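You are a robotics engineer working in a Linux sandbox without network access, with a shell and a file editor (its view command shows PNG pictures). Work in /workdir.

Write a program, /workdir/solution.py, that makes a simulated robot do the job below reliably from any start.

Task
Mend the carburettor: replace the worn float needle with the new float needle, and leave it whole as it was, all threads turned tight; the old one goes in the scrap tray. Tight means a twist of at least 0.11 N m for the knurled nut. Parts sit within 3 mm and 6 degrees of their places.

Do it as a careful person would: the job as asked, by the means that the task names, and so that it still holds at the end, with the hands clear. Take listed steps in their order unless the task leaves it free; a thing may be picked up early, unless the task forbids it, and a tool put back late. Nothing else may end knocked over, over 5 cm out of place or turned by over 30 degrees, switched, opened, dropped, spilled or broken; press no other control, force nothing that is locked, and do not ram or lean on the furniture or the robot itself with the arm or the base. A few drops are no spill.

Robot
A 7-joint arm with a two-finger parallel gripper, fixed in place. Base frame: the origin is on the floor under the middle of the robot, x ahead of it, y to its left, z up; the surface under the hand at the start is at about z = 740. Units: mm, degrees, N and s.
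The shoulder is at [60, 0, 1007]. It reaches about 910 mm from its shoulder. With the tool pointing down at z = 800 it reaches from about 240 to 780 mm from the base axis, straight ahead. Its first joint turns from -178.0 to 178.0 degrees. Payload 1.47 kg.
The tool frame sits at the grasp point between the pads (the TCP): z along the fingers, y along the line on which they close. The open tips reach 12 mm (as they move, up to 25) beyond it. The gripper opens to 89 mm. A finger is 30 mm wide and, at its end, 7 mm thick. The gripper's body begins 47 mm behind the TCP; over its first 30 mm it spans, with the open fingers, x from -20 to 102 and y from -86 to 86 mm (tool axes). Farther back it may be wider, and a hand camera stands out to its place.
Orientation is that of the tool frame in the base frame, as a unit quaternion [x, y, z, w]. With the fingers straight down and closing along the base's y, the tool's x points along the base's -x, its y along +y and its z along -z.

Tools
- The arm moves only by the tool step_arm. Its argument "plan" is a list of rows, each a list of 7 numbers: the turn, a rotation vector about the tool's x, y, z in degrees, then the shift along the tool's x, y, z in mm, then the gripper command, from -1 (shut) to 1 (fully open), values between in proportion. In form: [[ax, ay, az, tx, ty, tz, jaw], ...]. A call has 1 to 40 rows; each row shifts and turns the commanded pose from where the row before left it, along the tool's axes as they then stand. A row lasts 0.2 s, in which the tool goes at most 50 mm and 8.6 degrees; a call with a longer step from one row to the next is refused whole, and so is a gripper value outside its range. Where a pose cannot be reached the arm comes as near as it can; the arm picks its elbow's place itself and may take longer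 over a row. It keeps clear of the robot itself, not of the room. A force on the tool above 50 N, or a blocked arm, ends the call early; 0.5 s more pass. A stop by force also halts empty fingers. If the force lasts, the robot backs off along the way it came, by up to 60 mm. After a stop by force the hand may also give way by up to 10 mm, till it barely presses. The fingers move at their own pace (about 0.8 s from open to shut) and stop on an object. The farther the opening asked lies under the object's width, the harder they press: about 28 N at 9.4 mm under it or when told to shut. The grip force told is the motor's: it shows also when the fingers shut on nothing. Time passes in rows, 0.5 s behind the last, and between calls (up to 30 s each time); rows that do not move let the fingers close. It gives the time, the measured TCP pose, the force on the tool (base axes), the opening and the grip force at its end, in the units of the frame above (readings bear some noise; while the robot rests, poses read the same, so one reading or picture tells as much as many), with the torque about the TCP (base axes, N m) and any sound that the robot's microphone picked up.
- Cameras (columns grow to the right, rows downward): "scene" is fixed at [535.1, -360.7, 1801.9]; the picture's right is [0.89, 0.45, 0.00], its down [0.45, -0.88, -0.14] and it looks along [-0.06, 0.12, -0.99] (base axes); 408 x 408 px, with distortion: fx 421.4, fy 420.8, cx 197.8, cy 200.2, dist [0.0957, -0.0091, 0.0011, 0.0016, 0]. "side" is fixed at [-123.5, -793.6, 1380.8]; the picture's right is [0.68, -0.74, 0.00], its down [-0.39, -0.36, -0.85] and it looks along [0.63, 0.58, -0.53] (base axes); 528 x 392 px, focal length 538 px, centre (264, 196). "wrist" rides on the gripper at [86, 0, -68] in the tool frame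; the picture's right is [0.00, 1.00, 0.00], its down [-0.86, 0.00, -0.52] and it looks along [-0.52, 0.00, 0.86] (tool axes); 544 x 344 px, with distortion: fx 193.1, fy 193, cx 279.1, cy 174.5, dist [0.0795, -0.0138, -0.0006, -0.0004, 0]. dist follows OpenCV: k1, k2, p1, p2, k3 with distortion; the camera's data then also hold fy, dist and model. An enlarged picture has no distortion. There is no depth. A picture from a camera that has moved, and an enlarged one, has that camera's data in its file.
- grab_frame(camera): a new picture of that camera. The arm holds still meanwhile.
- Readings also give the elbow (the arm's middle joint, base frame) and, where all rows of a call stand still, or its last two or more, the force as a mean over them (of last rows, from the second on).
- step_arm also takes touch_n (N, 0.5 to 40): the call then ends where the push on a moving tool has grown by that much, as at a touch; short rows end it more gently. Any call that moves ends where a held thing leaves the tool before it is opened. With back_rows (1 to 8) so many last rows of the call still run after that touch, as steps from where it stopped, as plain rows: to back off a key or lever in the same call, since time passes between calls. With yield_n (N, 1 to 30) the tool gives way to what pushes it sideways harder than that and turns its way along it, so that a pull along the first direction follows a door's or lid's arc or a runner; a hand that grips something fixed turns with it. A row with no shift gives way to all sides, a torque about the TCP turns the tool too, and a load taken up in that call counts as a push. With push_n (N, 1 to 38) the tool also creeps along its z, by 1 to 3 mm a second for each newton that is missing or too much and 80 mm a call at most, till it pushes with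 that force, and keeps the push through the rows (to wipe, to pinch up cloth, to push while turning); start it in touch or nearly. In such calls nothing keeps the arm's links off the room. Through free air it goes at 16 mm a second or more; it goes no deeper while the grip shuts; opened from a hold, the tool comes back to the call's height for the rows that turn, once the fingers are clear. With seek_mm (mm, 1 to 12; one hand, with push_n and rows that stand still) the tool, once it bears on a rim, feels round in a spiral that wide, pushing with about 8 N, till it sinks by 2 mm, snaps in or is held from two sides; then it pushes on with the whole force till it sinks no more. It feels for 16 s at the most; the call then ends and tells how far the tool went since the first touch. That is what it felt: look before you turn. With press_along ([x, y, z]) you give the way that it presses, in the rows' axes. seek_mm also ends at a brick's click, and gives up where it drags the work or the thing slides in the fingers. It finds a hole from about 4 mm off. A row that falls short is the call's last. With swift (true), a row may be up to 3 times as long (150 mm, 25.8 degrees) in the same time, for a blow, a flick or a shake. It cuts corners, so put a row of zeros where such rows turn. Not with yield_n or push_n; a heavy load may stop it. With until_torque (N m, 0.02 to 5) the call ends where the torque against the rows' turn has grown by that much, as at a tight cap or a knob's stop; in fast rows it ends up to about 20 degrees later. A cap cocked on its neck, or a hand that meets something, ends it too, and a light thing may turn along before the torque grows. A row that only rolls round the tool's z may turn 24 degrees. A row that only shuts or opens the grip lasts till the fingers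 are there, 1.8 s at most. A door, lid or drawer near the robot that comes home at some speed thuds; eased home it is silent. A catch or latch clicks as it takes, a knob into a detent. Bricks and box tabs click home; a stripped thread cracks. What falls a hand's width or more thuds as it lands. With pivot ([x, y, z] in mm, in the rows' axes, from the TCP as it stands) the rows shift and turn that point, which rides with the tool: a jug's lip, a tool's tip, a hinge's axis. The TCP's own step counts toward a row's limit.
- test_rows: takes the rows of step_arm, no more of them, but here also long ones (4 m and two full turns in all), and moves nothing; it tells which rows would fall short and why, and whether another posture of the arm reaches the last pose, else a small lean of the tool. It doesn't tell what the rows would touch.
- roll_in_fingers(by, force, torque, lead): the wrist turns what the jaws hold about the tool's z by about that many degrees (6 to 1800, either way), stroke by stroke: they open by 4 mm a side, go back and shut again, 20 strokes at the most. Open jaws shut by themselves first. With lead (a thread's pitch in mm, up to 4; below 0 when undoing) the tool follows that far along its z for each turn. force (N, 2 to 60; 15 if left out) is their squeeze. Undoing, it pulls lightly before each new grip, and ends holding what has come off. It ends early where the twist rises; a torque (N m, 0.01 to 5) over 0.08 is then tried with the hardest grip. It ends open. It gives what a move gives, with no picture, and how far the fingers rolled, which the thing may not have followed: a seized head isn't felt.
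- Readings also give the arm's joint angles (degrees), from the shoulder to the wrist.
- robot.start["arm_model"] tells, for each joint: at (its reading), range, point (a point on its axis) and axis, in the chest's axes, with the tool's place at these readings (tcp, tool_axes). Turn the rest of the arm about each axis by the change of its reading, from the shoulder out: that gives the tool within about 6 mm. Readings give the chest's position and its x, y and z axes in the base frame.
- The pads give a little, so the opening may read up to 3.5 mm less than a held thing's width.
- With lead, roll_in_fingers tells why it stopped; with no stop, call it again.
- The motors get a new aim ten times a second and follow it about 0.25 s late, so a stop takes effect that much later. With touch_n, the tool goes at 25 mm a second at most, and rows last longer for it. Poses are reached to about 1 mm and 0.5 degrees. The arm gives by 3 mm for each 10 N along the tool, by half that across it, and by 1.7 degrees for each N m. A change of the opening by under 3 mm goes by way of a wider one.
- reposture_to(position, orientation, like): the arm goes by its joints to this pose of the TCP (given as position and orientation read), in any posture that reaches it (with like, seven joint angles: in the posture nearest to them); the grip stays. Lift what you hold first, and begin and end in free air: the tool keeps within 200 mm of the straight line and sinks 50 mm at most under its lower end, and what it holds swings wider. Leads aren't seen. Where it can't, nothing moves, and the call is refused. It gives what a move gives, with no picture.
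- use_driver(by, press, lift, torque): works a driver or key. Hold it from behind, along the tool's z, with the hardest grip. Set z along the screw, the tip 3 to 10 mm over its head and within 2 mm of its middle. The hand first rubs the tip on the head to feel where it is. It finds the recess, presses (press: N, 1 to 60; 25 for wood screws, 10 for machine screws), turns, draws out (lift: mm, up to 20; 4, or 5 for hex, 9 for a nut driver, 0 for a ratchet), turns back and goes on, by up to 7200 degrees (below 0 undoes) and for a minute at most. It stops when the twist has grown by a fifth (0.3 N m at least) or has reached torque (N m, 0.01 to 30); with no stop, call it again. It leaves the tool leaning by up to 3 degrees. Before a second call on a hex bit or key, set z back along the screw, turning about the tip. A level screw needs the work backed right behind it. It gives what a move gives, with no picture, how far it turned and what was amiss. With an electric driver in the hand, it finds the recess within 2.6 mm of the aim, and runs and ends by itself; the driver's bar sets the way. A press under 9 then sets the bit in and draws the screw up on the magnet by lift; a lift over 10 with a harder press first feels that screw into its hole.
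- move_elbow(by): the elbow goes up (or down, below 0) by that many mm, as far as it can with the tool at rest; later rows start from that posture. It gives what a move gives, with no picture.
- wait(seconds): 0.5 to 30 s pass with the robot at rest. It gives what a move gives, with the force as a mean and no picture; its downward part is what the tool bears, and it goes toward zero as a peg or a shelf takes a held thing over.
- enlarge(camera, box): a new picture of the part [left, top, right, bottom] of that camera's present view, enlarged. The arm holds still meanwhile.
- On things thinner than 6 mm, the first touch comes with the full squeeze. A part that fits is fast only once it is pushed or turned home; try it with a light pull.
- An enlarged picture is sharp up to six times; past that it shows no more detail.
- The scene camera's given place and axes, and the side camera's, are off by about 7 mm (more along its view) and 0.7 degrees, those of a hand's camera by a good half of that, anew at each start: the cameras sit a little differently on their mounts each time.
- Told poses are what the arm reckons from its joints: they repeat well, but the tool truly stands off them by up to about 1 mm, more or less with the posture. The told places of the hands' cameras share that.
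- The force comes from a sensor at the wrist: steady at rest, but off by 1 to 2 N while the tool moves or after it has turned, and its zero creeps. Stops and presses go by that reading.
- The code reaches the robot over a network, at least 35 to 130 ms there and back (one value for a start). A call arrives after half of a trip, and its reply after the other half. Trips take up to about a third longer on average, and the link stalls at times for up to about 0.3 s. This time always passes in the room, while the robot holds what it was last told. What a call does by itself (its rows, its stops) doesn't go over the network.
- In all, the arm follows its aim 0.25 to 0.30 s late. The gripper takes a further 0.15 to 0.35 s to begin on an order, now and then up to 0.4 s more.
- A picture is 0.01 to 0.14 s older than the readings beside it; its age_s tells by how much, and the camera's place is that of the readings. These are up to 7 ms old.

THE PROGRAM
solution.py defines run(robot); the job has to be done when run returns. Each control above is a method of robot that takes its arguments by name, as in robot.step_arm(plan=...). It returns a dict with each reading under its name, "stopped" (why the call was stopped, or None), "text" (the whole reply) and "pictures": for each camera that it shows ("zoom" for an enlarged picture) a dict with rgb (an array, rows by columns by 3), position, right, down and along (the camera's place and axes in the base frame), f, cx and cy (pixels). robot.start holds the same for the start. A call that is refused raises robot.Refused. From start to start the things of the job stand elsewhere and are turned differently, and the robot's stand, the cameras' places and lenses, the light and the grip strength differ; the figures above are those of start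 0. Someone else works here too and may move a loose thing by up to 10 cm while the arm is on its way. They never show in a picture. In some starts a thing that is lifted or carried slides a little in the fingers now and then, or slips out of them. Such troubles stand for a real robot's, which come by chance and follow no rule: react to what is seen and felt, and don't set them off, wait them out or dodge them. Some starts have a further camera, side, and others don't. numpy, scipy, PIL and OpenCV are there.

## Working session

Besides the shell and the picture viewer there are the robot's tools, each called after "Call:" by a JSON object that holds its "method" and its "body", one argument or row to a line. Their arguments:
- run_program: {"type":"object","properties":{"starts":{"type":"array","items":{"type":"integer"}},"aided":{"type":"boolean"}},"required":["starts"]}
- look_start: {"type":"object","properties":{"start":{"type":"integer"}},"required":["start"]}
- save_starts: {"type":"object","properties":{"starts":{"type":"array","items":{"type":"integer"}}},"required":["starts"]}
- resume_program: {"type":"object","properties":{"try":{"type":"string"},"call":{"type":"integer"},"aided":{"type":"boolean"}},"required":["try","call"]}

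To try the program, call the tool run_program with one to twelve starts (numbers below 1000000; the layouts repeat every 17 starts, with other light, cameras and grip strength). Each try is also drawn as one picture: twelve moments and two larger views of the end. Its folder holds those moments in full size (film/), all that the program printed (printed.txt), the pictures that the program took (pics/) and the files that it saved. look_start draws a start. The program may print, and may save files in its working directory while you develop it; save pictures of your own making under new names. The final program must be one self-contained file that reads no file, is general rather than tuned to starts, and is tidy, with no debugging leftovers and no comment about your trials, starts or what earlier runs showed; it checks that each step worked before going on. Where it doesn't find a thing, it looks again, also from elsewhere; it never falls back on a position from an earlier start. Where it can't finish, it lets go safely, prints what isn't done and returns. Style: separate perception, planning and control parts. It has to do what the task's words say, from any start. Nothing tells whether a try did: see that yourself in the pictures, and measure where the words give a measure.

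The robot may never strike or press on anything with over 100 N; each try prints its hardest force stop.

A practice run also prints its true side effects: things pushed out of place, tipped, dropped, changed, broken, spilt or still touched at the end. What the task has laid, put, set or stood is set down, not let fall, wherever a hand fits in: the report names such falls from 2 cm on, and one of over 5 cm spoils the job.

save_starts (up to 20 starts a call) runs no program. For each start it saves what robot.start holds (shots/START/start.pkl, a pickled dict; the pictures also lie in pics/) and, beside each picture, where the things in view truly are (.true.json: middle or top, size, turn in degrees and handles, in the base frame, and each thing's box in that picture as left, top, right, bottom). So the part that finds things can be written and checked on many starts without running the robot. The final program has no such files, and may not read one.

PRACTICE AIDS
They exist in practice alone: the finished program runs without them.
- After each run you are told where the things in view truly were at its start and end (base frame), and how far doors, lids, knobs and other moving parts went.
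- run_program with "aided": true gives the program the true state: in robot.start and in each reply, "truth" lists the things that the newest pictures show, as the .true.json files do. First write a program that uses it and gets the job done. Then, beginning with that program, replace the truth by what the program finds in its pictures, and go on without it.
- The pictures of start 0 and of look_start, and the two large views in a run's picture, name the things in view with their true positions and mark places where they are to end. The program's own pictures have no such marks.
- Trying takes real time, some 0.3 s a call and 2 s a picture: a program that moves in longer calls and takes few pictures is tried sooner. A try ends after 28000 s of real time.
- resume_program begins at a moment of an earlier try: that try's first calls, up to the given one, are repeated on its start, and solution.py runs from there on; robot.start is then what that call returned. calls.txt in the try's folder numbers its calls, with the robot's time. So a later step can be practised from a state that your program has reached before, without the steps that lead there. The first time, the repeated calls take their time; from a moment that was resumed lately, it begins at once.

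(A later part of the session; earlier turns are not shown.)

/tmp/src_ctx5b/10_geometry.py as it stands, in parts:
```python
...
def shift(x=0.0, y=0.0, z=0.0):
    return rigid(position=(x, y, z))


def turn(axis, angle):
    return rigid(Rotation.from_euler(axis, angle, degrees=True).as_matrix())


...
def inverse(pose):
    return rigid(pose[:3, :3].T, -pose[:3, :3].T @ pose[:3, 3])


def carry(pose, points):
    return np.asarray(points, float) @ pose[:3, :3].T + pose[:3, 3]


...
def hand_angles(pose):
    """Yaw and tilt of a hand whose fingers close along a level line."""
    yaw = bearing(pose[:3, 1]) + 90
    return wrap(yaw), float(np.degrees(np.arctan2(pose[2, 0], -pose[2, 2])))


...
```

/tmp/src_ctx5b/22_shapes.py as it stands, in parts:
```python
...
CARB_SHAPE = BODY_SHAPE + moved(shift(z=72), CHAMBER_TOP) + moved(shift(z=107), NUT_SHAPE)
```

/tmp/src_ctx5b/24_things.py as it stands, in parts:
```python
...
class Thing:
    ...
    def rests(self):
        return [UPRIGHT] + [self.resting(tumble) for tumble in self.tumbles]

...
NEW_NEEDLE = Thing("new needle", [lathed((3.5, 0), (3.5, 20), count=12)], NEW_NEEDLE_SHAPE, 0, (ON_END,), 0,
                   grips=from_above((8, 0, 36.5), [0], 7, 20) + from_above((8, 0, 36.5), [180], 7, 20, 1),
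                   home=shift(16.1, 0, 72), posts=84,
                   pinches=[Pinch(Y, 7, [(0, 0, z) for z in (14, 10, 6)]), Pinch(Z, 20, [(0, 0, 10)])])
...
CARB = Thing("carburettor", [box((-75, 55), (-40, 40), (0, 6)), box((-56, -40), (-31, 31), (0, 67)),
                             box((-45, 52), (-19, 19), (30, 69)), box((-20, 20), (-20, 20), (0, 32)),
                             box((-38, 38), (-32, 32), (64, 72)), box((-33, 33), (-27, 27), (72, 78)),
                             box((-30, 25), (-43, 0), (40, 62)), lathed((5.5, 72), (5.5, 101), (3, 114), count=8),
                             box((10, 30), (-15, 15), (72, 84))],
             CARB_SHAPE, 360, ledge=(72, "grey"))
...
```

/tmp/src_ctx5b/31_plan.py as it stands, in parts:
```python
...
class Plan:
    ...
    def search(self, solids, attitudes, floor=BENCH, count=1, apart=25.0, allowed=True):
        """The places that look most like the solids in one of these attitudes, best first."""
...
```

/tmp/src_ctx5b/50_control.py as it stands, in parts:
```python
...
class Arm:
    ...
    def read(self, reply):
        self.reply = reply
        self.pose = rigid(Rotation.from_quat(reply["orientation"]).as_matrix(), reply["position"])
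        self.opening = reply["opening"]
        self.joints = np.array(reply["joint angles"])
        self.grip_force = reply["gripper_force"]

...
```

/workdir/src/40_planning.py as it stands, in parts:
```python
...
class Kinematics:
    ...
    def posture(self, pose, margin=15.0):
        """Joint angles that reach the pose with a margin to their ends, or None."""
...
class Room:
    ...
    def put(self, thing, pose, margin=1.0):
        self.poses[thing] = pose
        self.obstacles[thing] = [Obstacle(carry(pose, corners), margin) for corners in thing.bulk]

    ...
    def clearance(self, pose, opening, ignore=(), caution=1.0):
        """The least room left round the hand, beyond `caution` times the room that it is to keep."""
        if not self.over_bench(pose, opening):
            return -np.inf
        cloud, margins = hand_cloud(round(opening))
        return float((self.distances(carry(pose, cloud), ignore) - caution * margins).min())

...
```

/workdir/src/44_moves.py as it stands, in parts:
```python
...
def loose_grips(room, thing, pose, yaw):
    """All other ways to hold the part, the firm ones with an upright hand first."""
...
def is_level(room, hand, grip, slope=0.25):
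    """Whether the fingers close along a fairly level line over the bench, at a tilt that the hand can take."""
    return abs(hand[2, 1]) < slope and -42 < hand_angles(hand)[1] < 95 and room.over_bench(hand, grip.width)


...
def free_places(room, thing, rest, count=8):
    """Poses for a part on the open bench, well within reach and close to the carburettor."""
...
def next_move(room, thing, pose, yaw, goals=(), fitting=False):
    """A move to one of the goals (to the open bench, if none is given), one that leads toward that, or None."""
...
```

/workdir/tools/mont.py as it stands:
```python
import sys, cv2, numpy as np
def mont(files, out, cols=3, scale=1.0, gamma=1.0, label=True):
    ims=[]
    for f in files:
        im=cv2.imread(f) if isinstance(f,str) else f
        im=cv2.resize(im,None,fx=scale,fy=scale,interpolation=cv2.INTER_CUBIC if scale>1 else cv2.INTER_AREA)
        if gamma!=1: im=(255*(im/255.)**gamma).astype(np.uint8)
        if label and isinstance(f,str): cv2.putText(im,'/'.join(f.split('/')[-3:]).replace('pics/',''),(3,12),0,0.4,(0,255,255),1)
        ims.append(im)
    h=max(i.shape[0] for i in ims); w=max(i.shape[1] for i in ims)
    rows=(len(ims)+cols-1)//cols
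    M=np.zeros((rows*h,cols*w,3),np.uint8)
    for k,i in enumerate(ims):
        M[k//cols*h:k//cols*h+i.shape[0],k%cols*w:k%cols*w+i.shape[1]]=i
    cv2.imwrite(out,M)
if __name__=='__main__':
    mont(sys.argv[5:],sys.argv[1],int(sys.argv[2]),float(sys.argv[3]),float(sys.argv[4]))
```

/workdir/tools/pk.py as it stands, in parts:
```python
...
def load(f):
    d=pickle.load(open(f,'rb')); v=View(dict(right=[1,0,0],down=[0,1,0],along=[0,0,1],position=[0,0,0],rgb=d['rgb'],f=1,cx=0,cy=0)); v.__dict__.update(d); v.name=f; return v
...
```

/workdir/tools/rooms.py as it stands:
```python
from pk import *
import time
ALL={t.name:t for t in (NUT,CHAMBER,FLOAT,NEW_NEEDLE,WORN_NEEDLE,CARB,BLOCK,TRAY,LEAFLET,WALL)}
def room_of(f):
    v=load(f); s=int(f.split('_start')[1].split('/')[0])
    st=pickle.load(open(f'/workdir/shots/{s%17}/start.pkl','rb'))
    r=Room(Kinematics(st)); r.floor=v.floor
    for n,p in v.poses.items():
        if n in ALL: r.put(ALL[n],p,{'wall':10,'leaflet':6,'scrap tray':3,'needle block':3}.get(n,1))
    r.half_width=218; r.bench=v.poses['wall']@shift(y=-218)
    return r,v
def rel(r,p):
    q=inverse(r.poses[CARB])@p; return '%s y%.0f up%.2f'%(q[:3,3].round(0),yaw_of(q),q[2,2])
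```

```bash
cd /workdir && cut -c1-200 runs/029_start116/said.txt | tail -42; echo; cut -c1-200 runs/029_start120/said.txt | tail -32
```

```text
[255 t480] take float yaw -45 tilt 0 op 45.1
[257 t484] slide_in_hand float 0.59 shift [ 0.5 -0.   0.6]  d056
[260 t490] lower float [ 0.  0. 72.] y0 up1.00 yaw 0 tilt 0 short 1.1
[266 t499] confirm float 0.50 [-0.1 -0.  71.3] y1 up1.00  d057
[270 t507] recognise chamber 0.61 [-165.   -74.     0.2] y136 up1.00  true tilt None next 0.48/-1 d059
[275 t518] take chamber yaw 136 tilt 0 op 58.1
[277 t522] slide_in_hand chamber 0.48 shift [-0.7  0.   1. ]  d061
[280 t528] lower chamber [ 0.  0. 72.] y0 up1.00 yaw -180 tilt 0 short 0.9
[288 t538] confirm chamber 0.54 [-0.2  0.2 72.1] y0 up1.00  d062
[294 t549] recognise nut 0.59 [ 17.3 -77.8  11.5] y-165 up0.00  true tilt None next 0.53/0 d064
[300 t566] take nut yaw 105 tilt 40 op 14.1
[302 t569] slide_in_hand nut 0.60 shift [ 3.7  0.  -2.4]  d066
[304 t573] lower nut [ -25.1 -115.    11.6] y-135 up0.00 yaw 135 tilt 40 short 5.3
[312 t584] recognise nut 0.63 [ -24.  -115.9   11.6] y-134 up0.00  true tilt None next 0.55/0 d067
[319 t598] take nut yaw 46 tilt 45 op 22.0
[321 t602] slide_in_hand nut 0.66 shift [-1.5  0.   1.8]  d069
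[323 t606] lower nut [ -42.9 -134.4    4. ] y-165 up0.95 yaw 15 tilt -27 short 0.2
[329 t616] recognise nut 0.66 [ -43.  -134.4    0.6] y48 up1.00  true tilt None next 0.53/-1 d070
[334 t625] take nut yaw 108 tilt 0 op 22.0
[335 t628] step_arm STOPPED: stopped in row 13: the held thing left the tool; the commanded pose is now the measured one
[335 t628] RAISE in try_travel Mishap('the arm stopped: stopped in row 13: the held thing left the tool; the commanded pose is now the measured one')
[337 t630] recover done
[341 t638] recognise nut 0.00   true tilt None next - d072
[345 t644] note_loose_furniture scrap tray [197.8 -26.9   0.6] y-180 needle block [-170.1   51.7    0.6] y-180
[349 t644] spot nut 0.11 [169.4 -60.7  11.6] y165 up0.00 | 0.10 [233.7 -60.4  11.6] y15 up0.00 | 0.08 [239.1   7.   11.6] y-165 up0.00
[353 t657] confirm nut 0.09 [ -1.5  -1.7 107.9] y0 up1.00  d081
[353 t657] recognise nut 0.00   true tilt None next - d081
[357 t663] recognise nut 0.00   true tilt None next - d083
[363 t673] recognise nut 0.00   true tilt None next - d085
[367 t682] recognise nut 0.00   true tilt None next - d087
[371 t690] recognise nut 0.21 [ 93.4  -5.  116.1] y167 up0.00  true tilt None next 0.20/0 d089
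[375 t696] note_loose_furniture scrap tray [198.2 -27.    0.6] y180 needle block [-169.3   51.3    0.6] y-180
[379 t696] spot nut 0.10 [169.5   6.2  11.6] y-165 up0.00 | 0.10 [239.5   6.5  11.6] y-165 up0.00 | 0.09 [169.  -60.4  11.6] y165 up0.00
[384 t706] note_loose_furniture scrap tray [199.7 -27.8   0.6] y180 needle block [-169.6   50.7    0.6] y-180
[388 t706] spot nut 0.19 [156.3 -58.4  14.6] y-135 up-1.00 | 0.14 [243.4 -59.6  14.6] y-135 up-1.00 | 0.10 [157.9 -15.4  11.6] y105 up0.00
[393 t716] note_loose_furniture scrap tray [185.2 -26.8   0.6] y-180 needle block [-169.4   51.7    0.6] y-180
[397 t716] spot nut 0.04 [ 29.8 -52.9  11.6] y15 up0.00 | 0.00 [-209.9   46.9   11.6] y75 up0.00 | 0.00 [-192.7   18.4   11.6] y165 up0.00
[401 t725] note_loose_furniture scrap tray [198.7 -25.3   0.6] y180 needle block [-169.2   51.5    0.6] y-180
[405 t725] spot nut 0.12 [171.6 -39.4  11.6] y-165 up0.00 | 0.09 [232.3   1.8   0.6] y45 up1.00 | 0.09 [174.5   0.5  11.6] y165 up0.00
[409 t733] note_loose_furniture scrap tray [198.9 -29.8   0.6] y-180 needle block [-169.6   52.2    0.6] y-180
[413 t733] spot nut 0.12 [160.  -58.8   0.6] y45 up1.00 | 0.10 [235.7 -60.2  11.6] y15 up0.00 | 0.07 [210.3 -56.7  11.6] y-165 up0.00
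[414 t740] END cpu 84 j3max 116 j7max 166

[147 t297] RAISE in try_travel Mishap('the arm stopped: stopped in row 3: the held thing left the tool; the commanded pose is now the measured one')
[149 t299] recover done
[157 t308] recognise nut 0.00   true tilt None next - d027
[162 t316] note_loose_furniture scrap tray [196.6 -30.9  -0.3] y180 needle block [-169.4   49.7   -0.3] y180
[166 t316] spot nut 0.57 [-0.3 58.8 -0.3] y45 up1.00 | 0.12 [159.9   0.9  13.7] y-135 up-1.00 | 0.08 [167.3 -63.9  10.7] y165 up0.00
[171 t331] recognise nut 0.68 [-0.3 50.  10.8] y88 up0.00  true tilt None next 0.56/0 d036
[175 t339] confirm chamber 0.56 [ 0.1 -0.4 71.9] y-0 up1.00  d038
[182 t354] take chamber yaw -180 tilt 0 op 58.0
[185 t359] slide_in_hand chamber 0.46 shift [ 1.6 -0.   2.9]  d040
[188 t364] lower chamber [-165.   -75.    -0.3] y45 up1.00 yaw -135 tilt 0 short 1.0
[194 t373] recognise chamber 0.62 [-164.3  -73.2   -0.2] y45 up1.00  true tilt None next 0.50/-1 d041
[198 t382] confirm float 0.49 [ 0.1 -0.8 71. ] y1 up1.00  d043
[203 t394] take float yaw 0 tilt 0 op 45.0
[205 t397] slide_in_hand float 0.64 shift [-0.1  0.   0.2]  d045
[207 t402] lower float [-30.  135.   -0.3] y-15 up1.00 yaw -15 tilt 0 short -0.0
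[213 t411] recognise float 0.63 [-30.  135.3  -0.2] y-14 up1.00  true tilt None next 0.43/-1 d046
[217 t421] note_loose_furniture scrap tray [199.7 -30.1  -0.3] y180 needle block [-170.2   49.8   -0.3] y-180
[221 t430] confirm worn needle 0.81 [16.2  0.2 72.5] y0 up1.00  d051
[227 t442] take worn needle yaw 0 tilt 0 op 6.8
[230 t450] lower worn needle [199.7 -30.1   3.7] y-30 up1.00 yaw -30 tilt 0 short 0.8
[236 t460] note_loose_furniture scrap tray [200.1 -30.3  -0.3] y180 needle block [-170.3   50.    -0.3] y180
[240 t470] recognise worn needle 0.66 [199.1 -30.3   3.8] y45 up1.00  true tilt None next 0.34/0 d056
[244 t478] recognise new needle 0.58 [ -30.  -104.9   -0.2] y44 up1.00  true tilt None next 0.18/0 d058
[249 t488] take new needle yaw 104 tilt 0 op 6.8
[250 t492] step_arm STOPPED: stopped in row 19: the held thing left the tool; the commanded pose is now the measured one
[250 t492] RAISE in try_travel Mishap('the arm stopped: stopped in row 19: the held thing left the tool; the commanded pose is now the measured one')
[252 t495] recover done
[256 t501] recognise new needle 0.25 [  1.9 -54.2  -0.3] y45 up1.00  true tilt None next 0.18/1 d060
[260 t506] note_loose_furniture scrap tray [195.4 -30.1  -0.3] y180 needle block [-171.3   49.9   -0.3] y-180
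[264 t506] spot new needle 0.59 [ -0.6 -42.1   3.2] y-105 up0.00 | 0.43 [ 311.5 -194.7   -0.3] y45 up1.00 | 0.39 [140.4 204.7  -0.3] y45 up1.00
[268 t519] recognise new needle 0.64 [  0.  -41.2   3.2] y-106 up0.00  true tilt None next 0.45/1 d069
[269 t525] END cpu 58 j3max 43 j7max 158
```

```bash
cd /workdir && ls runs/029_start116 | head -20; sed -n 330,338p runs/029_start116/calls.txt | cut -c1-300; grep -n "" runs/029_start116/log.txt | sed -n 1,3p | cut -c1-300; cat tools/hook.py | head -70
```

```text
calls.txt
d000_note_furniture.pkl
d001_sharpen_carburettor.pkl
d002_calibrate.pkl
d003_calibrate.pkl
d004_calibrate.pkl
d005_note_furniture.pkl
d006_sharpen_carburettor.pkl
d007_note_loose_furniture.pkl
d008_sharpen_scraptray.pkl
d009_sharpen_needleblock.pkl
d010_spot_newneedle.pkl
d011_spot_newneedle.pkl
d012_spot_newneedle.pkl
d013_spot_newneedle.pkl
d014_measure_carburettor.pkl
d015_measure_carburettor.pkl
d016_measure_carburettor.pkl
d017_inspect_newneedle.pkl
d018_inspect_newneedle.pkl
330 617.2 s step_arm
331 619.4 s step_arm
332 622.0 s step_arm
333 623.4 s step_arm
334 624.6 s step_arm
335 627.7 s step_arm
336 628.5 s step_arm
337 629.9 s step_arm
338 632.5 s step_arm
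1:1 t4 step_arm follow<go<swing_to<survey n1 {} p[ 411.5  -15.6 1124.7] a[179.9  -0. ] F[ 0.   0.1 -0.2] T[-0.01, -0.01, 0.0] op88.9 g0 j[ 47.7 137.4] 
2:2 t8 reposture_to reposture<swing_to<survey<run n0 {} p[ 397.   268.8 1119.8] a[45.1 30.9] F[-0.3  0.8  0.1] T[-0.1, -0.04, -0.05] op88.9 g0 j[-3.6 -8.4] 
3:3 t9 step_arm follow<go<swing_to<survey n2 {} p[ 397.2  267.4 1068.2] a[44.9 31. ] F[-0.5  1.   0.1] T[-0.13, -0.06, -0.07] op88.9 g0 j[-3.8 -9.3] 


# ---------------- dev hook
import pickle as _pk, time as _time, sys as _sys, traceback as _tb
np.set_printoptions(precision=1,suppress=True,linewidth=200)
TRUTH={}; TAG=[None]; _N=[0]; JOB=[None]; VERB=[1]
class _Spy:
    def __init__(s,r): s._r=r; s.start=r.start; s.Refused=r.Refused; s.n=0; s.jm=0; s._t(r.start); s.last=r.start; s.log=open('log.txt','w')
    def _t(s,r):
        for t in r.get('truth',[]): TRUTH[t['name']]=dict(t,at=s.n)
    def __getattr__(s,name):
        f=getattr(s._r,name)
        def call(**kw):
            r=f(**kw); s.n+=1; s._t(r)
            fr=_sys._getframe(1); st=[]
            while fr and len(st)<4: st.append(fr.f_code.co_name); fr=fr.f_back
            if 'position' in r:
                s.last=r; s.jm=np.maximum(s.jm,np.abs(r['joint angles'])[[2,6]]); R=Rotation.from_quat(r['orientation']).as_matrix()
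                s.log.write('%d t%.0f %s %s n%d %s p%s a%s F%s T%s op%.1f g%.0f j%s %s\n'%(s.n,r['time_s'],name,'<'.join(st),len(kw.get('plan',[])),{k:v for k,v in kw.items() if k not in('plan','position','orientation','like')},np.array(r['position']),np.array(hand_angles(rigid(R))),np.array(r['wrist_force']),np.round(r['wrist_torque'],2).tolist(),r['opening'],r['gripper_force'],np.array(r['joint angles'])[[2,6]],(r.get('stopped') or '').replace('the force on the tool changed by as much as was asked; the commanded pose now lies on the row\'s line, as far along as the tool got','TOUCH'))); s.log.flush()
            if r.get('stopped') and 'as was asked' not in str(r['stopped']) and 'torque' not in str(r['stopped']): say('%s STOPPED: %s'%(name,r['stopped']))
            if 'sound' in r.get('text','').lower() or r.get('sound'): say('SOUND',r.get('sound') or r['text'][-200:])
            return r
        return call
_SAID=[]
def say(*a):
    m='[%d t%.0f] '%(SPY[0].n,SPY[0].last.get('time_s',0))+' '.join(map(str,a)); open('said.txt','a').write(m+'\n')
    if any(k in m for k in('END','Traceback','File ','SOUND','STOPPED')): print(m[:700])
    SPY[0].log.write('   # '+' '.join(map(str,a))+'\n')
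def _save(v,cam):
    d=dict(v.__dict__); d['truth']={k:t for k,t in TRUTH.items()}; d['cam']=cam; d['call']=SPY[0].n
    if JOB[0]: d['poses']={k.name:p for k,p in JOB[0].room.poses.items()}; d['floor']=JOB[0].room.floor
    fr=_sys._getframe(2); tag=fr.f_code.co_name
    while tag in('look','look_twice','<listcomp>','<genexpr>'): fr=fr.f_back; tag=fr.f_code.co_name
    th=fr.f_locals.get('thing'); tag+='_'+th.name.replace(' ','') if th else ''
    name='d%03d_%s'%(_N[0],TAG[0] or tag); _N[0]+=1
    _pk.dump(d,open(name+'.pkl','wb')); v.name=name
    return v
SPY=[None]
_p,_c=Eyes.picture,Eyes.close_up
Eyes.picture=lambda s,camera='wrist':_save(_p(s,camera),camera)
Eyes.close_up=lambda s,point,radius,camera='wrist':_save(_c(s,point,radius,camera),camera)
def spy(robot):
    SPY[0]=_Spy(robot); return SPY[0]
def true_pose(name):
    t=TRUTH[name]; return upright((*t['centre'][:2],t['foot_top_z'][0]),t['yaw'])
_TN={'nut':'knurled nut','chamber':'float chamber','float':'twin float','new needle':'new float needle','worn needle':'worn float needle','scrap tray':'scrap tray','needle block':'needle block','leaflet':'carburettor leaflet'}
def rel(p):
    r=JOB[0].room; C=r.poses.get(CARB,np.eye(4)); q=inverse(C)@p
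    return '%s y%.0f up%.2f'%(q[:3,3],yaw_of(q),q[2,2])
def terr(thing,pose):
    t=TRUTH.get(_TN.get(thing.name))
    if not t or pose is None or t['at']<SPY[0].n-1 or 'centre' not in t: return ''
    return 'err %s'%(carry(pose,thing.middle)-t['centre'])
def _wrap(owner,name,post):
    f=getattr(owner,name) if not isinstance(owner,dict) else owner[name]
    def g(*a,**k):
        t0=_time.process_time()
        try: r=f(*a,**k)
        except Trouble as e:
            if not getattr(e,'said',0): say('RAISE in',name,repr(e)); e.said=1
            raise
        m=post(r,*a,**k)
        if m: say(name,m)
        return r
    if isinstance(owner,dict): owner[name]=g
    else: setattr(owner,name,g)
```

View /workdir/runs/029_start120/film.png

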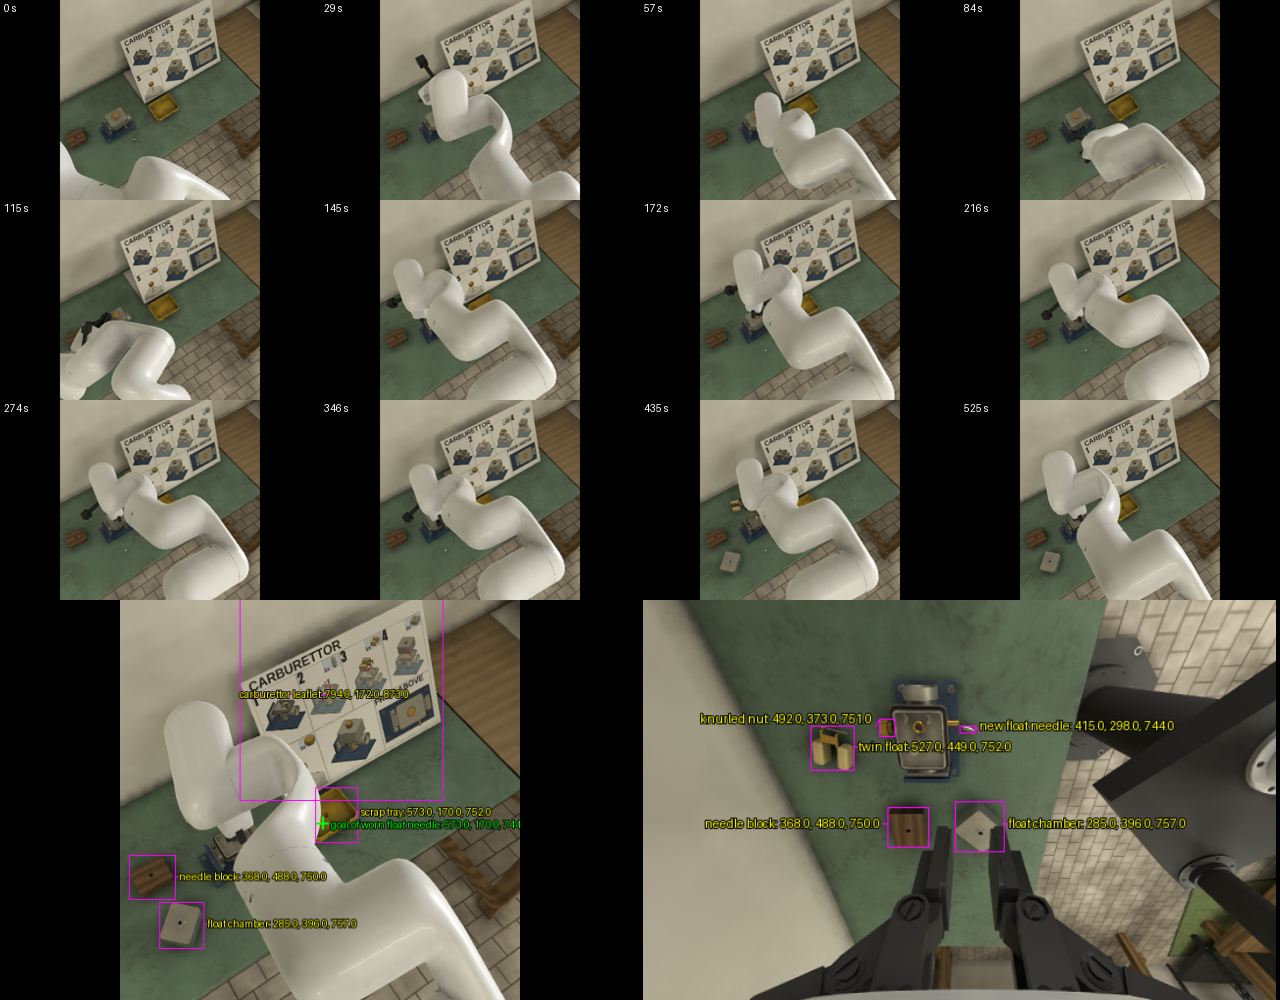

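```bash
cd /workdir && cat src/44_moves.py; cat src/24_things.py
```

```text
# ---- Moves of a part ---------------------------------------------------------------------------------

Move = namedtuple("Move", "source grip goal")
Shove = namedtuple("Shove", "start way goal")
APPROACH = 30.0
NEARLY_SHUT = 4.0
TILTS = (0, 10, -10, 20, -20, 30, -30, 35, -35, 40, -40, 45, 50, 55, 60)
PAD_POINTS = ((0, 15), (-7, 10), (7, 10), (0, 7), (-11, 6), (11, 6), (-5, 3.6), (5, 3.6), (-10, 3.6), (10, 3.6),
              (-13, 3.6), (13, 3.6))


def sides_of(room, thing, pose):
    """The poses that a part may be taken for: a round one that stands free can be gripped from any side."""
    return [pose] if thing.period or abs(pose[2, 2]) < 0.9 or room.at_home(thing, pose) else thing.twins(pose)


def fitting_grips(room, thing, pose, yaw):
    """The grips that serve on the carburettor, each with the pose that it is meant for."""
    def effort(pair):
        source, grip = pair
        return grip.rank, abs(wrap(yaw_of(source @ grip.frame) - yaw))

    return sorted(product(sides_of(room, thing, pose), thing.grips), key=effort) if is_upright(pose) else []


def loose_grips(room, thing, pose, yaw):
    """All other ways to hold the part, the firm ones with an upright hand first."""
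    for spare, tilt, pinch in product((12, 6), TILTS, thing.pinches):
        sides = sides_of(room, thing, pose)
        lines = [(side, sign * side[:3, :3] @ pinch.axis) for side in sides for sign in (1, -1)[:1 + (len(sides) == 1)]]
        hands = [(side, hand_pose((0, 0, 0), bearing(line) + 90) @ turn("x", -np.degrees(np.arcsin(line[2]))))
                 for side, line in lines if abs(line[2]) < 0.5]
        hands.sort(key=lambda pair: abs(wrap(yaw_of(pair[1]) - yaw)))
        for (x, depth), point, (side, hand) in product(PAD_POINTS, pinch.points, hands):
            hand = shift(*carry(side, point)) @ hand @ turn("y", tilt) @ shift(-x, 0, depth - tip_reach(pinch.width))
            yield side, Grip(inverse(side) @ hand, pinch.width, min(pinch.width + spare, FULL_OPENING - 3))


def is_level(room, hand, grip, slope=0.25):
    """Whether the fingers close along a fairly level line over the bench, at a tilt that the hand can take."""
    return abs(hand[2, 1]) < slope and -42 < hand_angles(hand)[1] < 95 and room.over_bench(hand, grip.width)


def choose_move(room, thing, grips, goals, useful=lambda goal: True):
    """The first grip with which the part can be taken up and put at one of the goals, or None."""
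    def roomy(hand, grip):
        stages = ((0, grip.gap), (0, grip.width), (APPROACH / 2, grip.gap), (APPROACH, grip.gap))
        return (all(room.clearance(hand @ shift(z=-back), opening, [thing], caution) >= 0 for back, opening in stages)
                and room.kinematics.posture(hand) is not None and not room.is_barred(hand))

    @lru_cache(maxsize=None)
    def serves(index):
        return useful(goals[index])

    grips = [(source, grip) for source, grip in grips if goals and is_level(room, goals[0] @ grip.frame, grip)
             and is_level(room, source @ grip.frame, grip, 0.5)]
    for caution in (2.5, 1.0):
        hopeless = set()
        for source, grip in grips:
            key = (grip.gap, *grip.frame.round(1).flat)
            if key not in hopeless and len(hopeless) < 40 and roomy(source @ grip.frame, grip):
                turns = [abs(wrap(yaw_of(goal @ grip.frame) - yaw_of(source @ grip.frame))) // 45 for goal in goals]
                for index in np.argsort(turns, kind="stable"):
                    if roomy(goals[index] @ grip.frame, grip) and serves(index):
                        return Move(source, grip, goals[index])
                hopeless.add(key)
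    return None


def strokes(thing, pose, heading, overlap):
    """Poses of the nearly shut hand just behind a part, from which its tips can shove it toward a heading."""
    frame = upright(carry(pose, thing.middle), heading)
    part = carry(inverse(frame) @ pose, thing.corners)
    rear = part[part[:, 0] < part[:, 0].min() + 2, 1].mean()
    for tilt, yaw in product((0, -15, 20, 45), (90, -90, 0, 180)):
        hand = hand_pose((0, 0, 0), yaw, tilt)
        cloud = carry(hand, hand_cloud(NEARLY_SHUT)[0])
        heights = cloud[:, 2] - cloud[:, 2].min()
        tips, front = cloud[heights < 3, 1], cloud[heights < np.ptp(part[:, 2]), 0].max()
        least, most = max(rear, 0) + overlap - tips.max(), min(rear, 0) - overlap - tips.min()
        for aside in ((least + most) / 2, least, most) if least <= most else ():
            yield frame @ shift(part[:, 0].min() - front - 4, aside, part[:, 2].min() - cloud[:, 2].min()) @ hand


def choose_shove(room, thing, pose, useful):
    """A way to shove a part out of a tight corner, or None."""
    corners = carry(pose, thing.corners)
    spare = min(room.distances(corners, [thing]).min(), 1.0) - 1.5
    turns = sorted(range(0, 360, 15), key=lambda angle: angle % 90 > 0)
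    for overlap, turned, length in product((4, -0.5), turns, (35, 65, 95)):
        heading = bearing(pose[:3, 1]) + turned
        way = carry(turn("z", heading), (length, 0, 0))
        slides = [shift(*share * way) for share in np.linspace(0, 1, length // 8)]
        path = np.array([carry(slide, corners) for slide in slides])
        if room.distances(path, [thing]).min() < spare or not room.on_bench(path[-1], 15).all():
            continue
        starts = (start for start in strokes(thing, pose, heading, overlap)
                  if all(room.allows(shift(z=rise) @ start, NEARLY_SHUT) for rise in (0, APPROACH / 2, APPROACH))
                  and all(room.allows(slide @ start, NEARLY_SHUT, [thing]) for slide in slides))
        for start in islice(starts, 1):
            if useful(slides[-1] @ pose):
                return Shove(start, way, slides[-1] @ pose)
    return None


def free_places(room, thing, rest, count=8):
    """Poses for a part on the open bench, well within reach and close to the carburettor."""
    carb = room.poses[CARB]
    points = carry(at_height(carb, room.floor), box(range(-300, 301, 15), range(-195, 196, 15), [0]))
    spare = room.distances(points + (0, 0, 3), [thing]) - thing.radius
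    reach = np.linalg.norm(points[:, :2] - SHOULDER[:2], axis=1)
    usable = room.on_bench(points, 45 + thing.radius) & (spare > 32) & (reach > 320)
    usable &= room.gap_to(CARB, points) > 55 + thing.radius / 2
    cost = np.linalg.norm(points - carry(carb, (-30, -70, 0)), axis=1) + 0.3 * np.abs(reach - 450)
    chosen = points[usable][np.argsort(cost[usable])][:3 * count:3]
    return [shift(*point) @ attitude for point in chosen for attitude in all_round(rest, 30)]


def nearest_rests(thing, pose):
    return sorted(thing.rests, key=lambda rest: -rest[2, :3] @ pose[2, :3])


def next_move(room, thing, pose, yaw, goals=(), fitting=False):
    """A move to one of the goals (to the open bench, if none is given), one that leads toward that, or None."""
    def best(pose, places, any_grip=True, **options):
        grips = chain(fitting_grips(room, thing, pose, yaw), loose_grips(room, thing, pose, yaw) if any_grip else ())
        return choose_move(room, thing, grips, places, **options)

    def righting(pose):
        """Lists of places at which the part is nearer to upright."""
        for rest in thing.rests:
            if rest[2, 2] > pose[2, 2] + 0.4:
                yield from (free_places(room, thing, lean) for lean in thing.leanings(rest))
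        if thing is NEW_NEEDLE and not is_upright(pose) and room.is_fitted(CHAMBER):
            yield thing.twins(room.home(CHAMBER) @ shift(-24, 0, 33.1))

    def onward(pose):
        direct = best(pose, goals or free_places(room, thing, UPRIGHT), not fitting)
        return direct or next(filter(None, (best(pose, places) for places in righting(pose))), None)

    in_the_open = free_places(room, thing, nearest_rests(thing, pose)[0], 3)
    return (onward(pose) or best(pose, in_the_open, useful=onward)
            or choose_shove(room, thing, pose, lambda goal: best(goal, in_the_open)))


# How the hand may hold a part.  A grip has the hand's pose in the part's frame, the openings when shut and
# open, and a rank, lowest first.  A pinch is a line of the part along which the fingers can close, and the
# points of its sides that they can take.
Grip = namedtuple("Grip", "frame width gap rank", defaults=(0,))
Pinch = namedtuple("Pinch", "axis width points")


@dataclass(eq=False)
class Thing:
    name: str
    bulk: list                  # convex solids that the hand keeps clear of
    shape: list = ()
    period: float = 180.0       # a turn about its z by this much leaves it the same; 0 if it is round
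    tumbles: tuple = ()         # turns from upright after which it can also rest
    lean: float = 18.0          # how far it may lean when it is let go
    grips: tuple = ()           # for taking it off the carburettor and fitting it
    pinches: tuple = ()         # for any other move
    home: np.ndarray = None     # its place on the carburettor
    draw: float = 30.0          # how far it rises to come clear of that place
    posts: float = 0.0          # how high over the bench the open fingers land there
    lid: tuple = None           # a plain patch of its top: half length and width, the radius of a boss in it, height
    ledge: tuple = None         # height and material of its top, on which a loose part can lie

    @cached_property
    def corners(self):
        return np.vstack(self.bulk)

    @cached_property
    def middle(self):
        return (self.corners.min(0) + self.corners.max(0)) / 2

    @cached_property
    def radius(self):
        return float(np.linalg.norm(self.corners - self.middle, axis=1).max())

    def resting(self, attitude):
        """Its pose on a point of a level surface when it is turned like this."""
        spin = rigid(attitude[:3, :3])
        return shift(*-carry(spin, self.middle)[:2], -carry(spin, self.corners)[:, 2].min()) @ spin

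    @cached_property
    def rests(self):
        return [UPRIGHT] + [self.resting(tumble) for tumble in self.tumbles]

    def leanings(self, rest):
        """A rest, then poses on an edge from which the part settles into that rest."""
        leans = product("xy", (self.lean, -self.lean)) if self.lean else ()
        return [rest] + [self.resting(turn(axis, angle) @ rest) for axis, angle in leans]

    def twins(self, pose, step=15):
        """The poses that cannot be told from this one; a round thing's lie `step` apart."""
        return [pose @ turn("z", angle) for angle in np.arange(0, 360, self.period or step)]


def from_above(position, yaws, width, gap, rank=0):
    return [Grip(hand_pose(position, yaw), width, gap, rank) for yaw in yaws]


X, Y, Z = np.eye(3)
ON_SIDE, ON_END, ON_HEAD = turn("x", 90), turn("y", 90), turn("y", 180)

NUT = Thing("nut", [lathed((11, 0), (11, 14), count=12)], NUT_SHAPE, 0, (ON_END, ON_HEAD),
            grips=from_above((0, 0, 27), [0], 22, 34), home=shift(z=107), lid=(4, 4, 0, 14),
            pinches=[Pinch(Y, 22, [(0, 0, 9), (0, 0, 6)]), Pinch(Z, 14, [(0, 0, 7)])])
CHAMBER = Thing("chamber", [box((-35, 35), (-29, 29), (0, 33.1)), lathed((7.5, 33), (7.5, 35), count=8)],
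                CHAMBER_SHAPE, 180, (ON_SIDE, ON_END, ON_HEAD),
                grips=from_above((0, 0, 29), [0, 180], 58, 74) + from_above((0, 0, 26), [90, -90], 70, 84, 1),
                home=shift(z=72), draw=50, lid=(30, 24, 13, 33.1), ledge=(33.1, "grey"),
                pinches=[Pinch(Y, 58, [(0, 0, z) for z in (17, 26, 8)]),
                         Pinch(X, 70, [(0, 0, z) for z in (17, 26, 8)])])
FLOAT = Thing("float", [box((-24.7, 26.5), (-22.5, 22.5), (0, 24))], FLOAT_SHAPE, 360,
              (ON_SIDE, turn("x", -90), ON_END, turn("y", -90), ON_HEAD),
              grips=from_above((-6, 0, 33), [0, 180], 45, 57), home=shift(z=72), draw=50,
              pinches=[Pinch(Y, 45, [(x, 0, 12) for x in (-7, 2, -17)]),
                       Pinch(X, 51, [(0.8, 0, 15)]), Pinch(Z, 24, [(-8, y, 12) for y in (-16, 16)])])
NEW_NEEDLE = Thing("new needle", [lathed((3.5, 0), (3.5, 20), count=12)], NEW_NEEDLE_SHAPE, 0, (ON_END,), 0,
                   grips=from_above((8, 0, 36.5), [0], 7, 20) + from_above((8, 0, 36.5), [180], 7, 20, 1),
                   home=shift(16.1, 0, 72), posts=84,
                   pinches=[Pinch(Y, 7, [(0, 0, z) for z in (14, 10, 6)]), Pinch(Z, 20, [(0, 0, 10)])])
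WORN_NEEDLE = replace(NEW_NEEDLE, name="worn needle", shape=WORN_NEEDLE_SHAPE)

CARB = Thing("carburettor", [box((-75, 55), (-40, 40), (0, 6)), box((-56, -40), (-31, 31), (0, 67)),
                             box((-45, 52), (-19, 19), (30, 69)), box((-20, 20), (-20, 20), (0, 32)),
                             box((-38, 38), (-32, 32), (64, 72)), box((-33, 33), (-27, 27), (72, 78)),
                             box((-30, 25), (-43, 0), (40, 62)), lathed((5.5, 72), (5.5, 101), (3, 114), count=8),
                             box((10, 30), (-15, 15), (72, 84))],
             CARB_SHAPE, 360, ledge=(72, "grey"))
BLOCK = Thing("needle block", [box((-35, 35), (-28, 28), (0, 20))],
              [Solid(box((-35, 35), (-28, 28), (0, 20)), RED, "brown")], ledge=(20, "brown"))
TRAY = Thing("scrap tray", [box((47 * s, 55 * s), (-43, 43), (0, 25)) for s in (-1, 1)]
             + [box((-55, 55), (35 * s, 43 * s), (0, 25)) for s in (-1, 1)] + [box((-50, 50), (-38, 38), (0, 4))],
             [Solid(rounded((-55, 55), (-42.5, 42.5), (25,), 13), WARM, "brass")], ledge=(4, "brass"))
LEAFLET = Thing("leaflet", [np.array([[x, y, z] for x in (-210, 210) for y, z in ((-97, 0), (97, 0), (0, 266))])])
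WALL = Thing("wall", [box((-2000, 2000), (0, 300), (0, 1500))])
```

```bash
cd /workdir && cat > tools/slips.py <<'EOF'
import sys; sys.path.insert(0,'/workdir/tools')
from rooms import *
import re
for run in sorted(glob.glob('/workdir/runs/0[123]*_start*')):
    try: L=open(run+'/log.txt').read().split('\n')
    except OSError: continue
    if len(sys.argv)>1 and not any(a in run for a in sys.argv[1:]): continue
    C=None
    for i,l in enumerate(L):
        if 'left the tool' in l and not l.startswith('   #'):
            if C is None:
                C=load(sorted(glob.glob(run+'/d*.pkl'))[-1]).poses['carburettor']
            P=lambda l:carry(inverse(C),np.array(re.search(r' p\[(.*?)\]',l).group(1).split(),float))
            prev=[k for k in L[:i] if not k.startswith('   #')][-1]
            what=[k for k in L[:i] if re.search(r'# (take|undo)',k)][-1]
            name=re.search(r'take (.*?) yaw',what).group(1) if 'take' in what else 'nut*'
            nxt=[k for k in L[i:] if re.search(r'# (recognise|confirm) '+name.strip('*')+r' 0\.[4-9]',k)]
            res=re.search(r'\[.*?\] y\S+ up\S+',nxt[0]).group(0) if nxt else 'LOST'
            print(run[14:],name,'from',P(prev).round(0),'at',P(l).round(0),re.search(r'row \d+',l).group(0),re.search(r' n\d+',l).group(0),'->',res)
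EOF
python3 tools/slips.py
```

```text
018_start4 float from [ 24.   1. 111.] at [ 24.   3. 115.] row 1  n1 -> LOST
022_start3 new needle from [ 35. -98.  66.] at [ 24.   0. 149.] row 15  n17 -> [ 63.1 -40.8   3.6] y6 up0.00
022_start3 chamber from [ 43. -26.  97.] at [ 47. -19. 132.] row 3  n18 -> [284.  -93.2  35.1] y73 up0.00
022_start3 new needle from [-23.   7. 173.] at [  35. -100.   98.] row 13  n15 -> [  92.3 -146.9    3.5] y139 up0.00
022_start6 float from [-34. 116.  63.] at [-25.  73. 154.] row 10  n15 -> [-29.1 119.   -0.4] y46 up1.00
022_start6 float from [-33. 114.  63.] at [-21.  64. 155.] row 11  n16 -> [-27.6 119.3  -0.5] y47 up1.00
023_start10 new needle from [-99.  62.  55.] at [-98.  62. 158.] row 16  n40 -> [-107.7   75.     3.9] y-49 up0.00
023_start12 chamber from [-165.  -73.   59.] at [-139.  -64.  152.] row 9  n16 -> [-163.2  -74.6   -0.1] y162 up1.00
024_start16 nut* from [  1.  -1. 169.] at [ -30. -122.   76.] row 12  n14 -> [ -24.8 -124.8    0.2] y43 up1.00
024_start16 nut from [ -30. -122.   58.] at [ -29. -118.   81.] row 3  n28 -> [ -29.7 -121.6    0.2] y48 up1.00
024_start16 nut from [  5.  -1. 191.] at [ -28. -122.  131.] row 11  n15 -> LOST
024_start2 new needle from [ 60. -97.  66.] at [ 61. -94. 102.] row 3  n24 -> [  59.7 -105.9    0.2] y90 up1.00
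024_start3 nut* from [ -0.   0. 168.] at [  0.   0. 168.] row 1  n14 -> [ -0.1   0.2 112.7] y-0 up1.00
024_start3 nut from [ -30. -120.   57.] at [ -30. -119.  171.] row 8  n31 -> [ -30.5 -135.2    0.1] y45 up1.00
025_start101 nut from [ -30. -120.   56.] at [ -29. -116.  170.] row 9  n31 -> [ -30.5 -136.5   -0.3] y42 up1.00
026_start108 chamber from [-164.  -75.   59.] at [-165.  -73.   73.] row 3  n16 -> [-165.8  -67.5    0. ] y134 up1.00
026_start110 float from [ -7.   0. 156.] at [-291. -109.   63.] row 20  n20 -> [-285.6 -103.    -0.1] y45 up1.00
026_start114 chamber from [ -0.  -0. 151.] at [-165.  -75.   71.] row 14  n16 -> [-107.6  -21.5   34.5] y-32 up-1.00
026_start116 new needle from [-108.    3.   56.] at [-108.    3.  154.] row 25  n40 -> [-115.1  -30.9    4.1] y76 up0.00
029_start116 nut* from [ -0.  -1. 168.] at [  30. -121.  169.] row 8  n14 -> [  9.  -80.1   0.6] y43 up1.00
029_start116 nut from [ -44. -135.   58.] at [-19. -58. 170.] row 13  n18 -> LOST
029_start120 nut* from [ -0.   1. 169.] at [  7. -27. 169.] row 3  n14 -> [-0.3 50.  10.8] y88 up0.00
029_start120 new needle from [-32. -98.  66.] at [ 18. -11. 151.] row 19  n25 -> [  0.  -41.2   3.2] y-106 up0.00
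029_start121 new needle from [ 59. -99.  68.] at [ 41. -45. 150.] row 13  n23 -> [ 58.2 -82.3   0.3] y89 up1.00
029_start121 chamber from [-29. 134.  60.] at [-29. 134. 150.] row 7  n14 -> [-17.8 130.    0. ] y149 up1.00
029_start121 chamber from [-31. 135.  59.] at [-30. 136.  62.] row 2  n14 -> [-29.3 135.2   0.2] y149 up1.00
```

```bash
cd /workdir && cat > /tmp/t7.py <<'EOF'
import sys; sys.path.insert(0,'/workdir/tools')
from rooms import *
f=sorted(glob.glob('/workdir/runs/029_start120/*.pkl'))[-1]; r,v=room_of(f)
for t,p in r.poses.items(): print(t.name,rel(r,p))
C=r.poses[CARB]
p=C@shift(0,-41.2,3.2)@turn('z',-106)@turn('y',90); print(rel(r,p), carry(inverse(C)@p,(0,0,20)))
r.put(NEW_NEEDLE,p)
goals=free_places(r,NEW_NEEDLE,NEW_NEEDLE.rests[1]); print(len(goals))
best=[]
for src,g in loose_grips(r,NEW_NEEDLE,p,0):
    h=src@g.frame
    if not is_level(r,h,g,0.5): continue
    c=min(r.clearance(h@shift(z=-b),o,[NEW_NEEDLE],1) for b,o in ((0,g.gap),(0,g.width),(15,g.gap),(30,g.gap)))
    best.append((round(c,1),np.round(hand_angles(h)).tolist(),rel(r,h),g.gap,r.kinematics.posture(h) is not None))
best.sort(reverse=True)
for b in best[:12]: print(b)
print(len(best))
t=time.time(); print(next_move(r,NEW_NEEDLE,p,0,goals),time.time()-t)
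print(CARB_SHAPE)
EOF
python3 /tmp/t7.py 2>&1 | head -40 | cut -c1-200; cat src/22_shapes.py | sed -n 25,69p
```

```text
wall [ -1. 238.  -1.] y-0 up1.00
leaflet [357. 127.  -1.] y180 up1.00
carburettor [0. 0. 0.] y0 up1.00
scrap tray [195. -30.  -0.] y180 up1.00
needle block [-171.   50.   -0.] y-180 up1.00
nut [-0. 50. 11.] y88 up0.00
chamber [-164.  -73.   -0.] y45 up1.00
float [-30. 135.  -0.] y-14 up1.00
worn needle [199. -30.   4.] y45 up1.00
new needle [ -1. -42.   3.] y-105 up0.00
[ -0. -41.   3.] y-106 up0.00 [ -5.51 -60.43   3.2 ]
96
(3.4, [29.0, 60.0], '[ -7. -66.  25.] y74 up-0.50', 13, False)
(3.1, [29.0, 55.0], '[ -7. -64.  26.] y74 up-0.57', 13, False)
(2.5, [29.0, 60.0], '[ -7. -66.  25.] y74 up-0.50', 19, False)
(2.2, [29.0, 55.0], '[ -7. -64.  26.] y74 up-0.57', 19, False)
(2.2, [29.0, 50.0], '[ -6. -62.  27.] y74 up-0.64', 13, False)
(1.7, [29.0, 50.0], '[ -6. -62.  27.] y74 up-0.64', 19, False)
(1.5, [29.0, 60.0], '[ -6. -62.  25.] y74 up-0.50', 13, False)
(1.4, [29.0, 55.0], '[ -5. -60.  26.] y74 up-0.57', 13, False)
(1.2, [29.0, 45.0], '[ -5. -60.  27.] y74 up-0.71', 19, False)
(1.1, [29.0, 45.0], '[ -5. -60.  27.] y74 up-0.71', 13, False)
(0.7, [29.0, 50.0], '[ -5. -58.  27.] y74 up-0.64', 13, False)
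(0.6, [29.0, 60.0], '[ -6. -62.  25.] y74 up-0.50', 19, False)
352
None 3.462639331817627
[Solid(corners=array([[-74.5, -40. ,   0. ],
       [-74.5, -40. ,   6. ],
       [-74.5,  40. ,   0. ],
       [-74.5,  40. ,   6. ],
       [ 54.7, -40. ,   0. ],
       [ 54.7, -40. ,   6. ],
       [ 54.7,  40. ,   0. ],
       [ 54.7,  40. ,   6. ]]), cue=(-5, 0, 5), material='blue', facing=0), Solid(corners=array([[-55.3, -30. ,   5. ],
       [-55.3, -30. ,  66. ],
       [-55.3,  30. ,   5. ],
       [-55.3,  30. ,  66. ],
       [-50.3, -30. ,   5. ],
       [-50.3, -30. ,  66. ],
       [-50.3,  30. ,   5. ],
def against(ground, solids):
    """The solids as they show before a ground: where a colour gives no cue there, any edge has to do."""
    def stands_out(solid):
        return ground == "bench" or solid.material == "red" or ground == "grey" and solid.cue == WARM

    return [solid if solid.cue is None or stands_out(solid) else
            solid._replace(cue=ANY, material=None if solid.material == ground else solid.material) for solid in solids]


def finger_shape(opening, cue=None):
    half, tip = opening / 2, tip_reach(opening)

    def slab(width, inner, outer, start, end, radius):
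        flat = rounded((-width, width), (tip - start, tip - end), (half + inner, half + outer), radius, 4)
        return flat[:, [0, 2, 1]]

    return mirrored([Solid(slab(14.5, 0, 2.5, 33, 1.4, 2.2), cue), Solid(slab(16, 2, 6.9, 35, 0.7, 2.7), cue),
                     Solid(slab(8, 6, 13.9, 45, 10.7, 1), cue), Solid(slab(17, -2, 30, 70, 29, 1), None)])


def needle_shape(cue, body, tip):
    return [Solid(lathed((0.9, 0), (2.7, 2.8)), cue, tip),
            Solid(lathed((2.7, 2.8), (3.5, 4.4), (3.5, 16.8), (2.0, 17.7)), cue, body),
            Solid(lathed((2.0, 17.7), (2.0, 20.1)), cue, body)]


NUT_SHAPE = [Solid(lathed((10.7, 4.2), (10.7, 13.2), (10.2, 14)), WARM, "brass"),
             Solid(lathed((8.3, 0), (8.3, 4.2)), WARM, "brass"),
             mark(lathed((10.2, 14)), ANY), mark(lathed((3, 0)), DARK, -1)]
CHAMBER_TOP = [mark(rounded((-35, 35), (-29, 29), (33.1,), 7), ANY, material="grey")]
CHAMBER_SHAPE = [Solid(rounded((-35, 35), (-29, 29), (0, 33.1), 7), ANY, "grey"), *CHAMBER_TOP,
                 mark(lathed((7.5, 35)), ANY), mark(rounded((-33, 33), (-27, 27), (0,), 5.5), DARK, -1)]
FLOAT_SHAPE = mirrored([Solid(pebble((-24.7, 9), (8.1, 22.5), (0.2, 23.8), 4.3), WARM, "cream"),
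                        Solid(box((6.4, 26.3), (8.1, 10), (20.6, 22.7)), WARM, "brass"),
                        Solid(box((24.3, 26.3), (8.1, 10), (8.3, 22.7)), WARM)]) + [
    Solid(box((10.9, 21.3), (-9, 9), (21.1, 22.1)), WARM, "brass"),
    Solid(lathed((1.2, -16), (1.2, 16), at=(25.3, 8.3), count=12)[:, [0, 2, 1]], LIGHT)]
NEW_NEEDLE_SHAPE = needle_shape(RED, "grey", "red") + [mark(lathed((3.5, 16.8)), LIGHT), mark(lathed((2, 20.1)), ANY)]
WORN_NEEDLE_SHAPE = needle_shape(RED, "brown", "brown")
BODY_SHAPE = [Solid(box((-74.5, 54.7), (-40, 40), (0, 6)), BLUE, "blue"),
              Solid(box((-55.3, -50.3), (-30, 30), (5, 66)), BLUE),
              Solid(box((-50, 52), (-18, 18), (32, 68)), None, "grey"),
              Solid(rounded((-37, 37), (-31, 31), (66, 72), 7), None)]
CARB_SHAPE = BODY_SHAPE + moved(shift(z=72), CHAMBER_TOP) + moved(shift(z=107), NUT_SHAPE)
```

```bash
cd /workdir && ls runs/029_start120/d06[6-9]* && python3 tools/pk.py /tmp/a.png 2 1.2 runs/029_start120/d06[6-9]*
```

```text
runs/029_start120/d066_spot_newneedle.pkl
runs/029_start120/d067_spot_newneedle.pkl
runs/029_start120/d068_spot_newneedle.pkl
runs/029_start120/d069_inspect_newneedle.pkl
```

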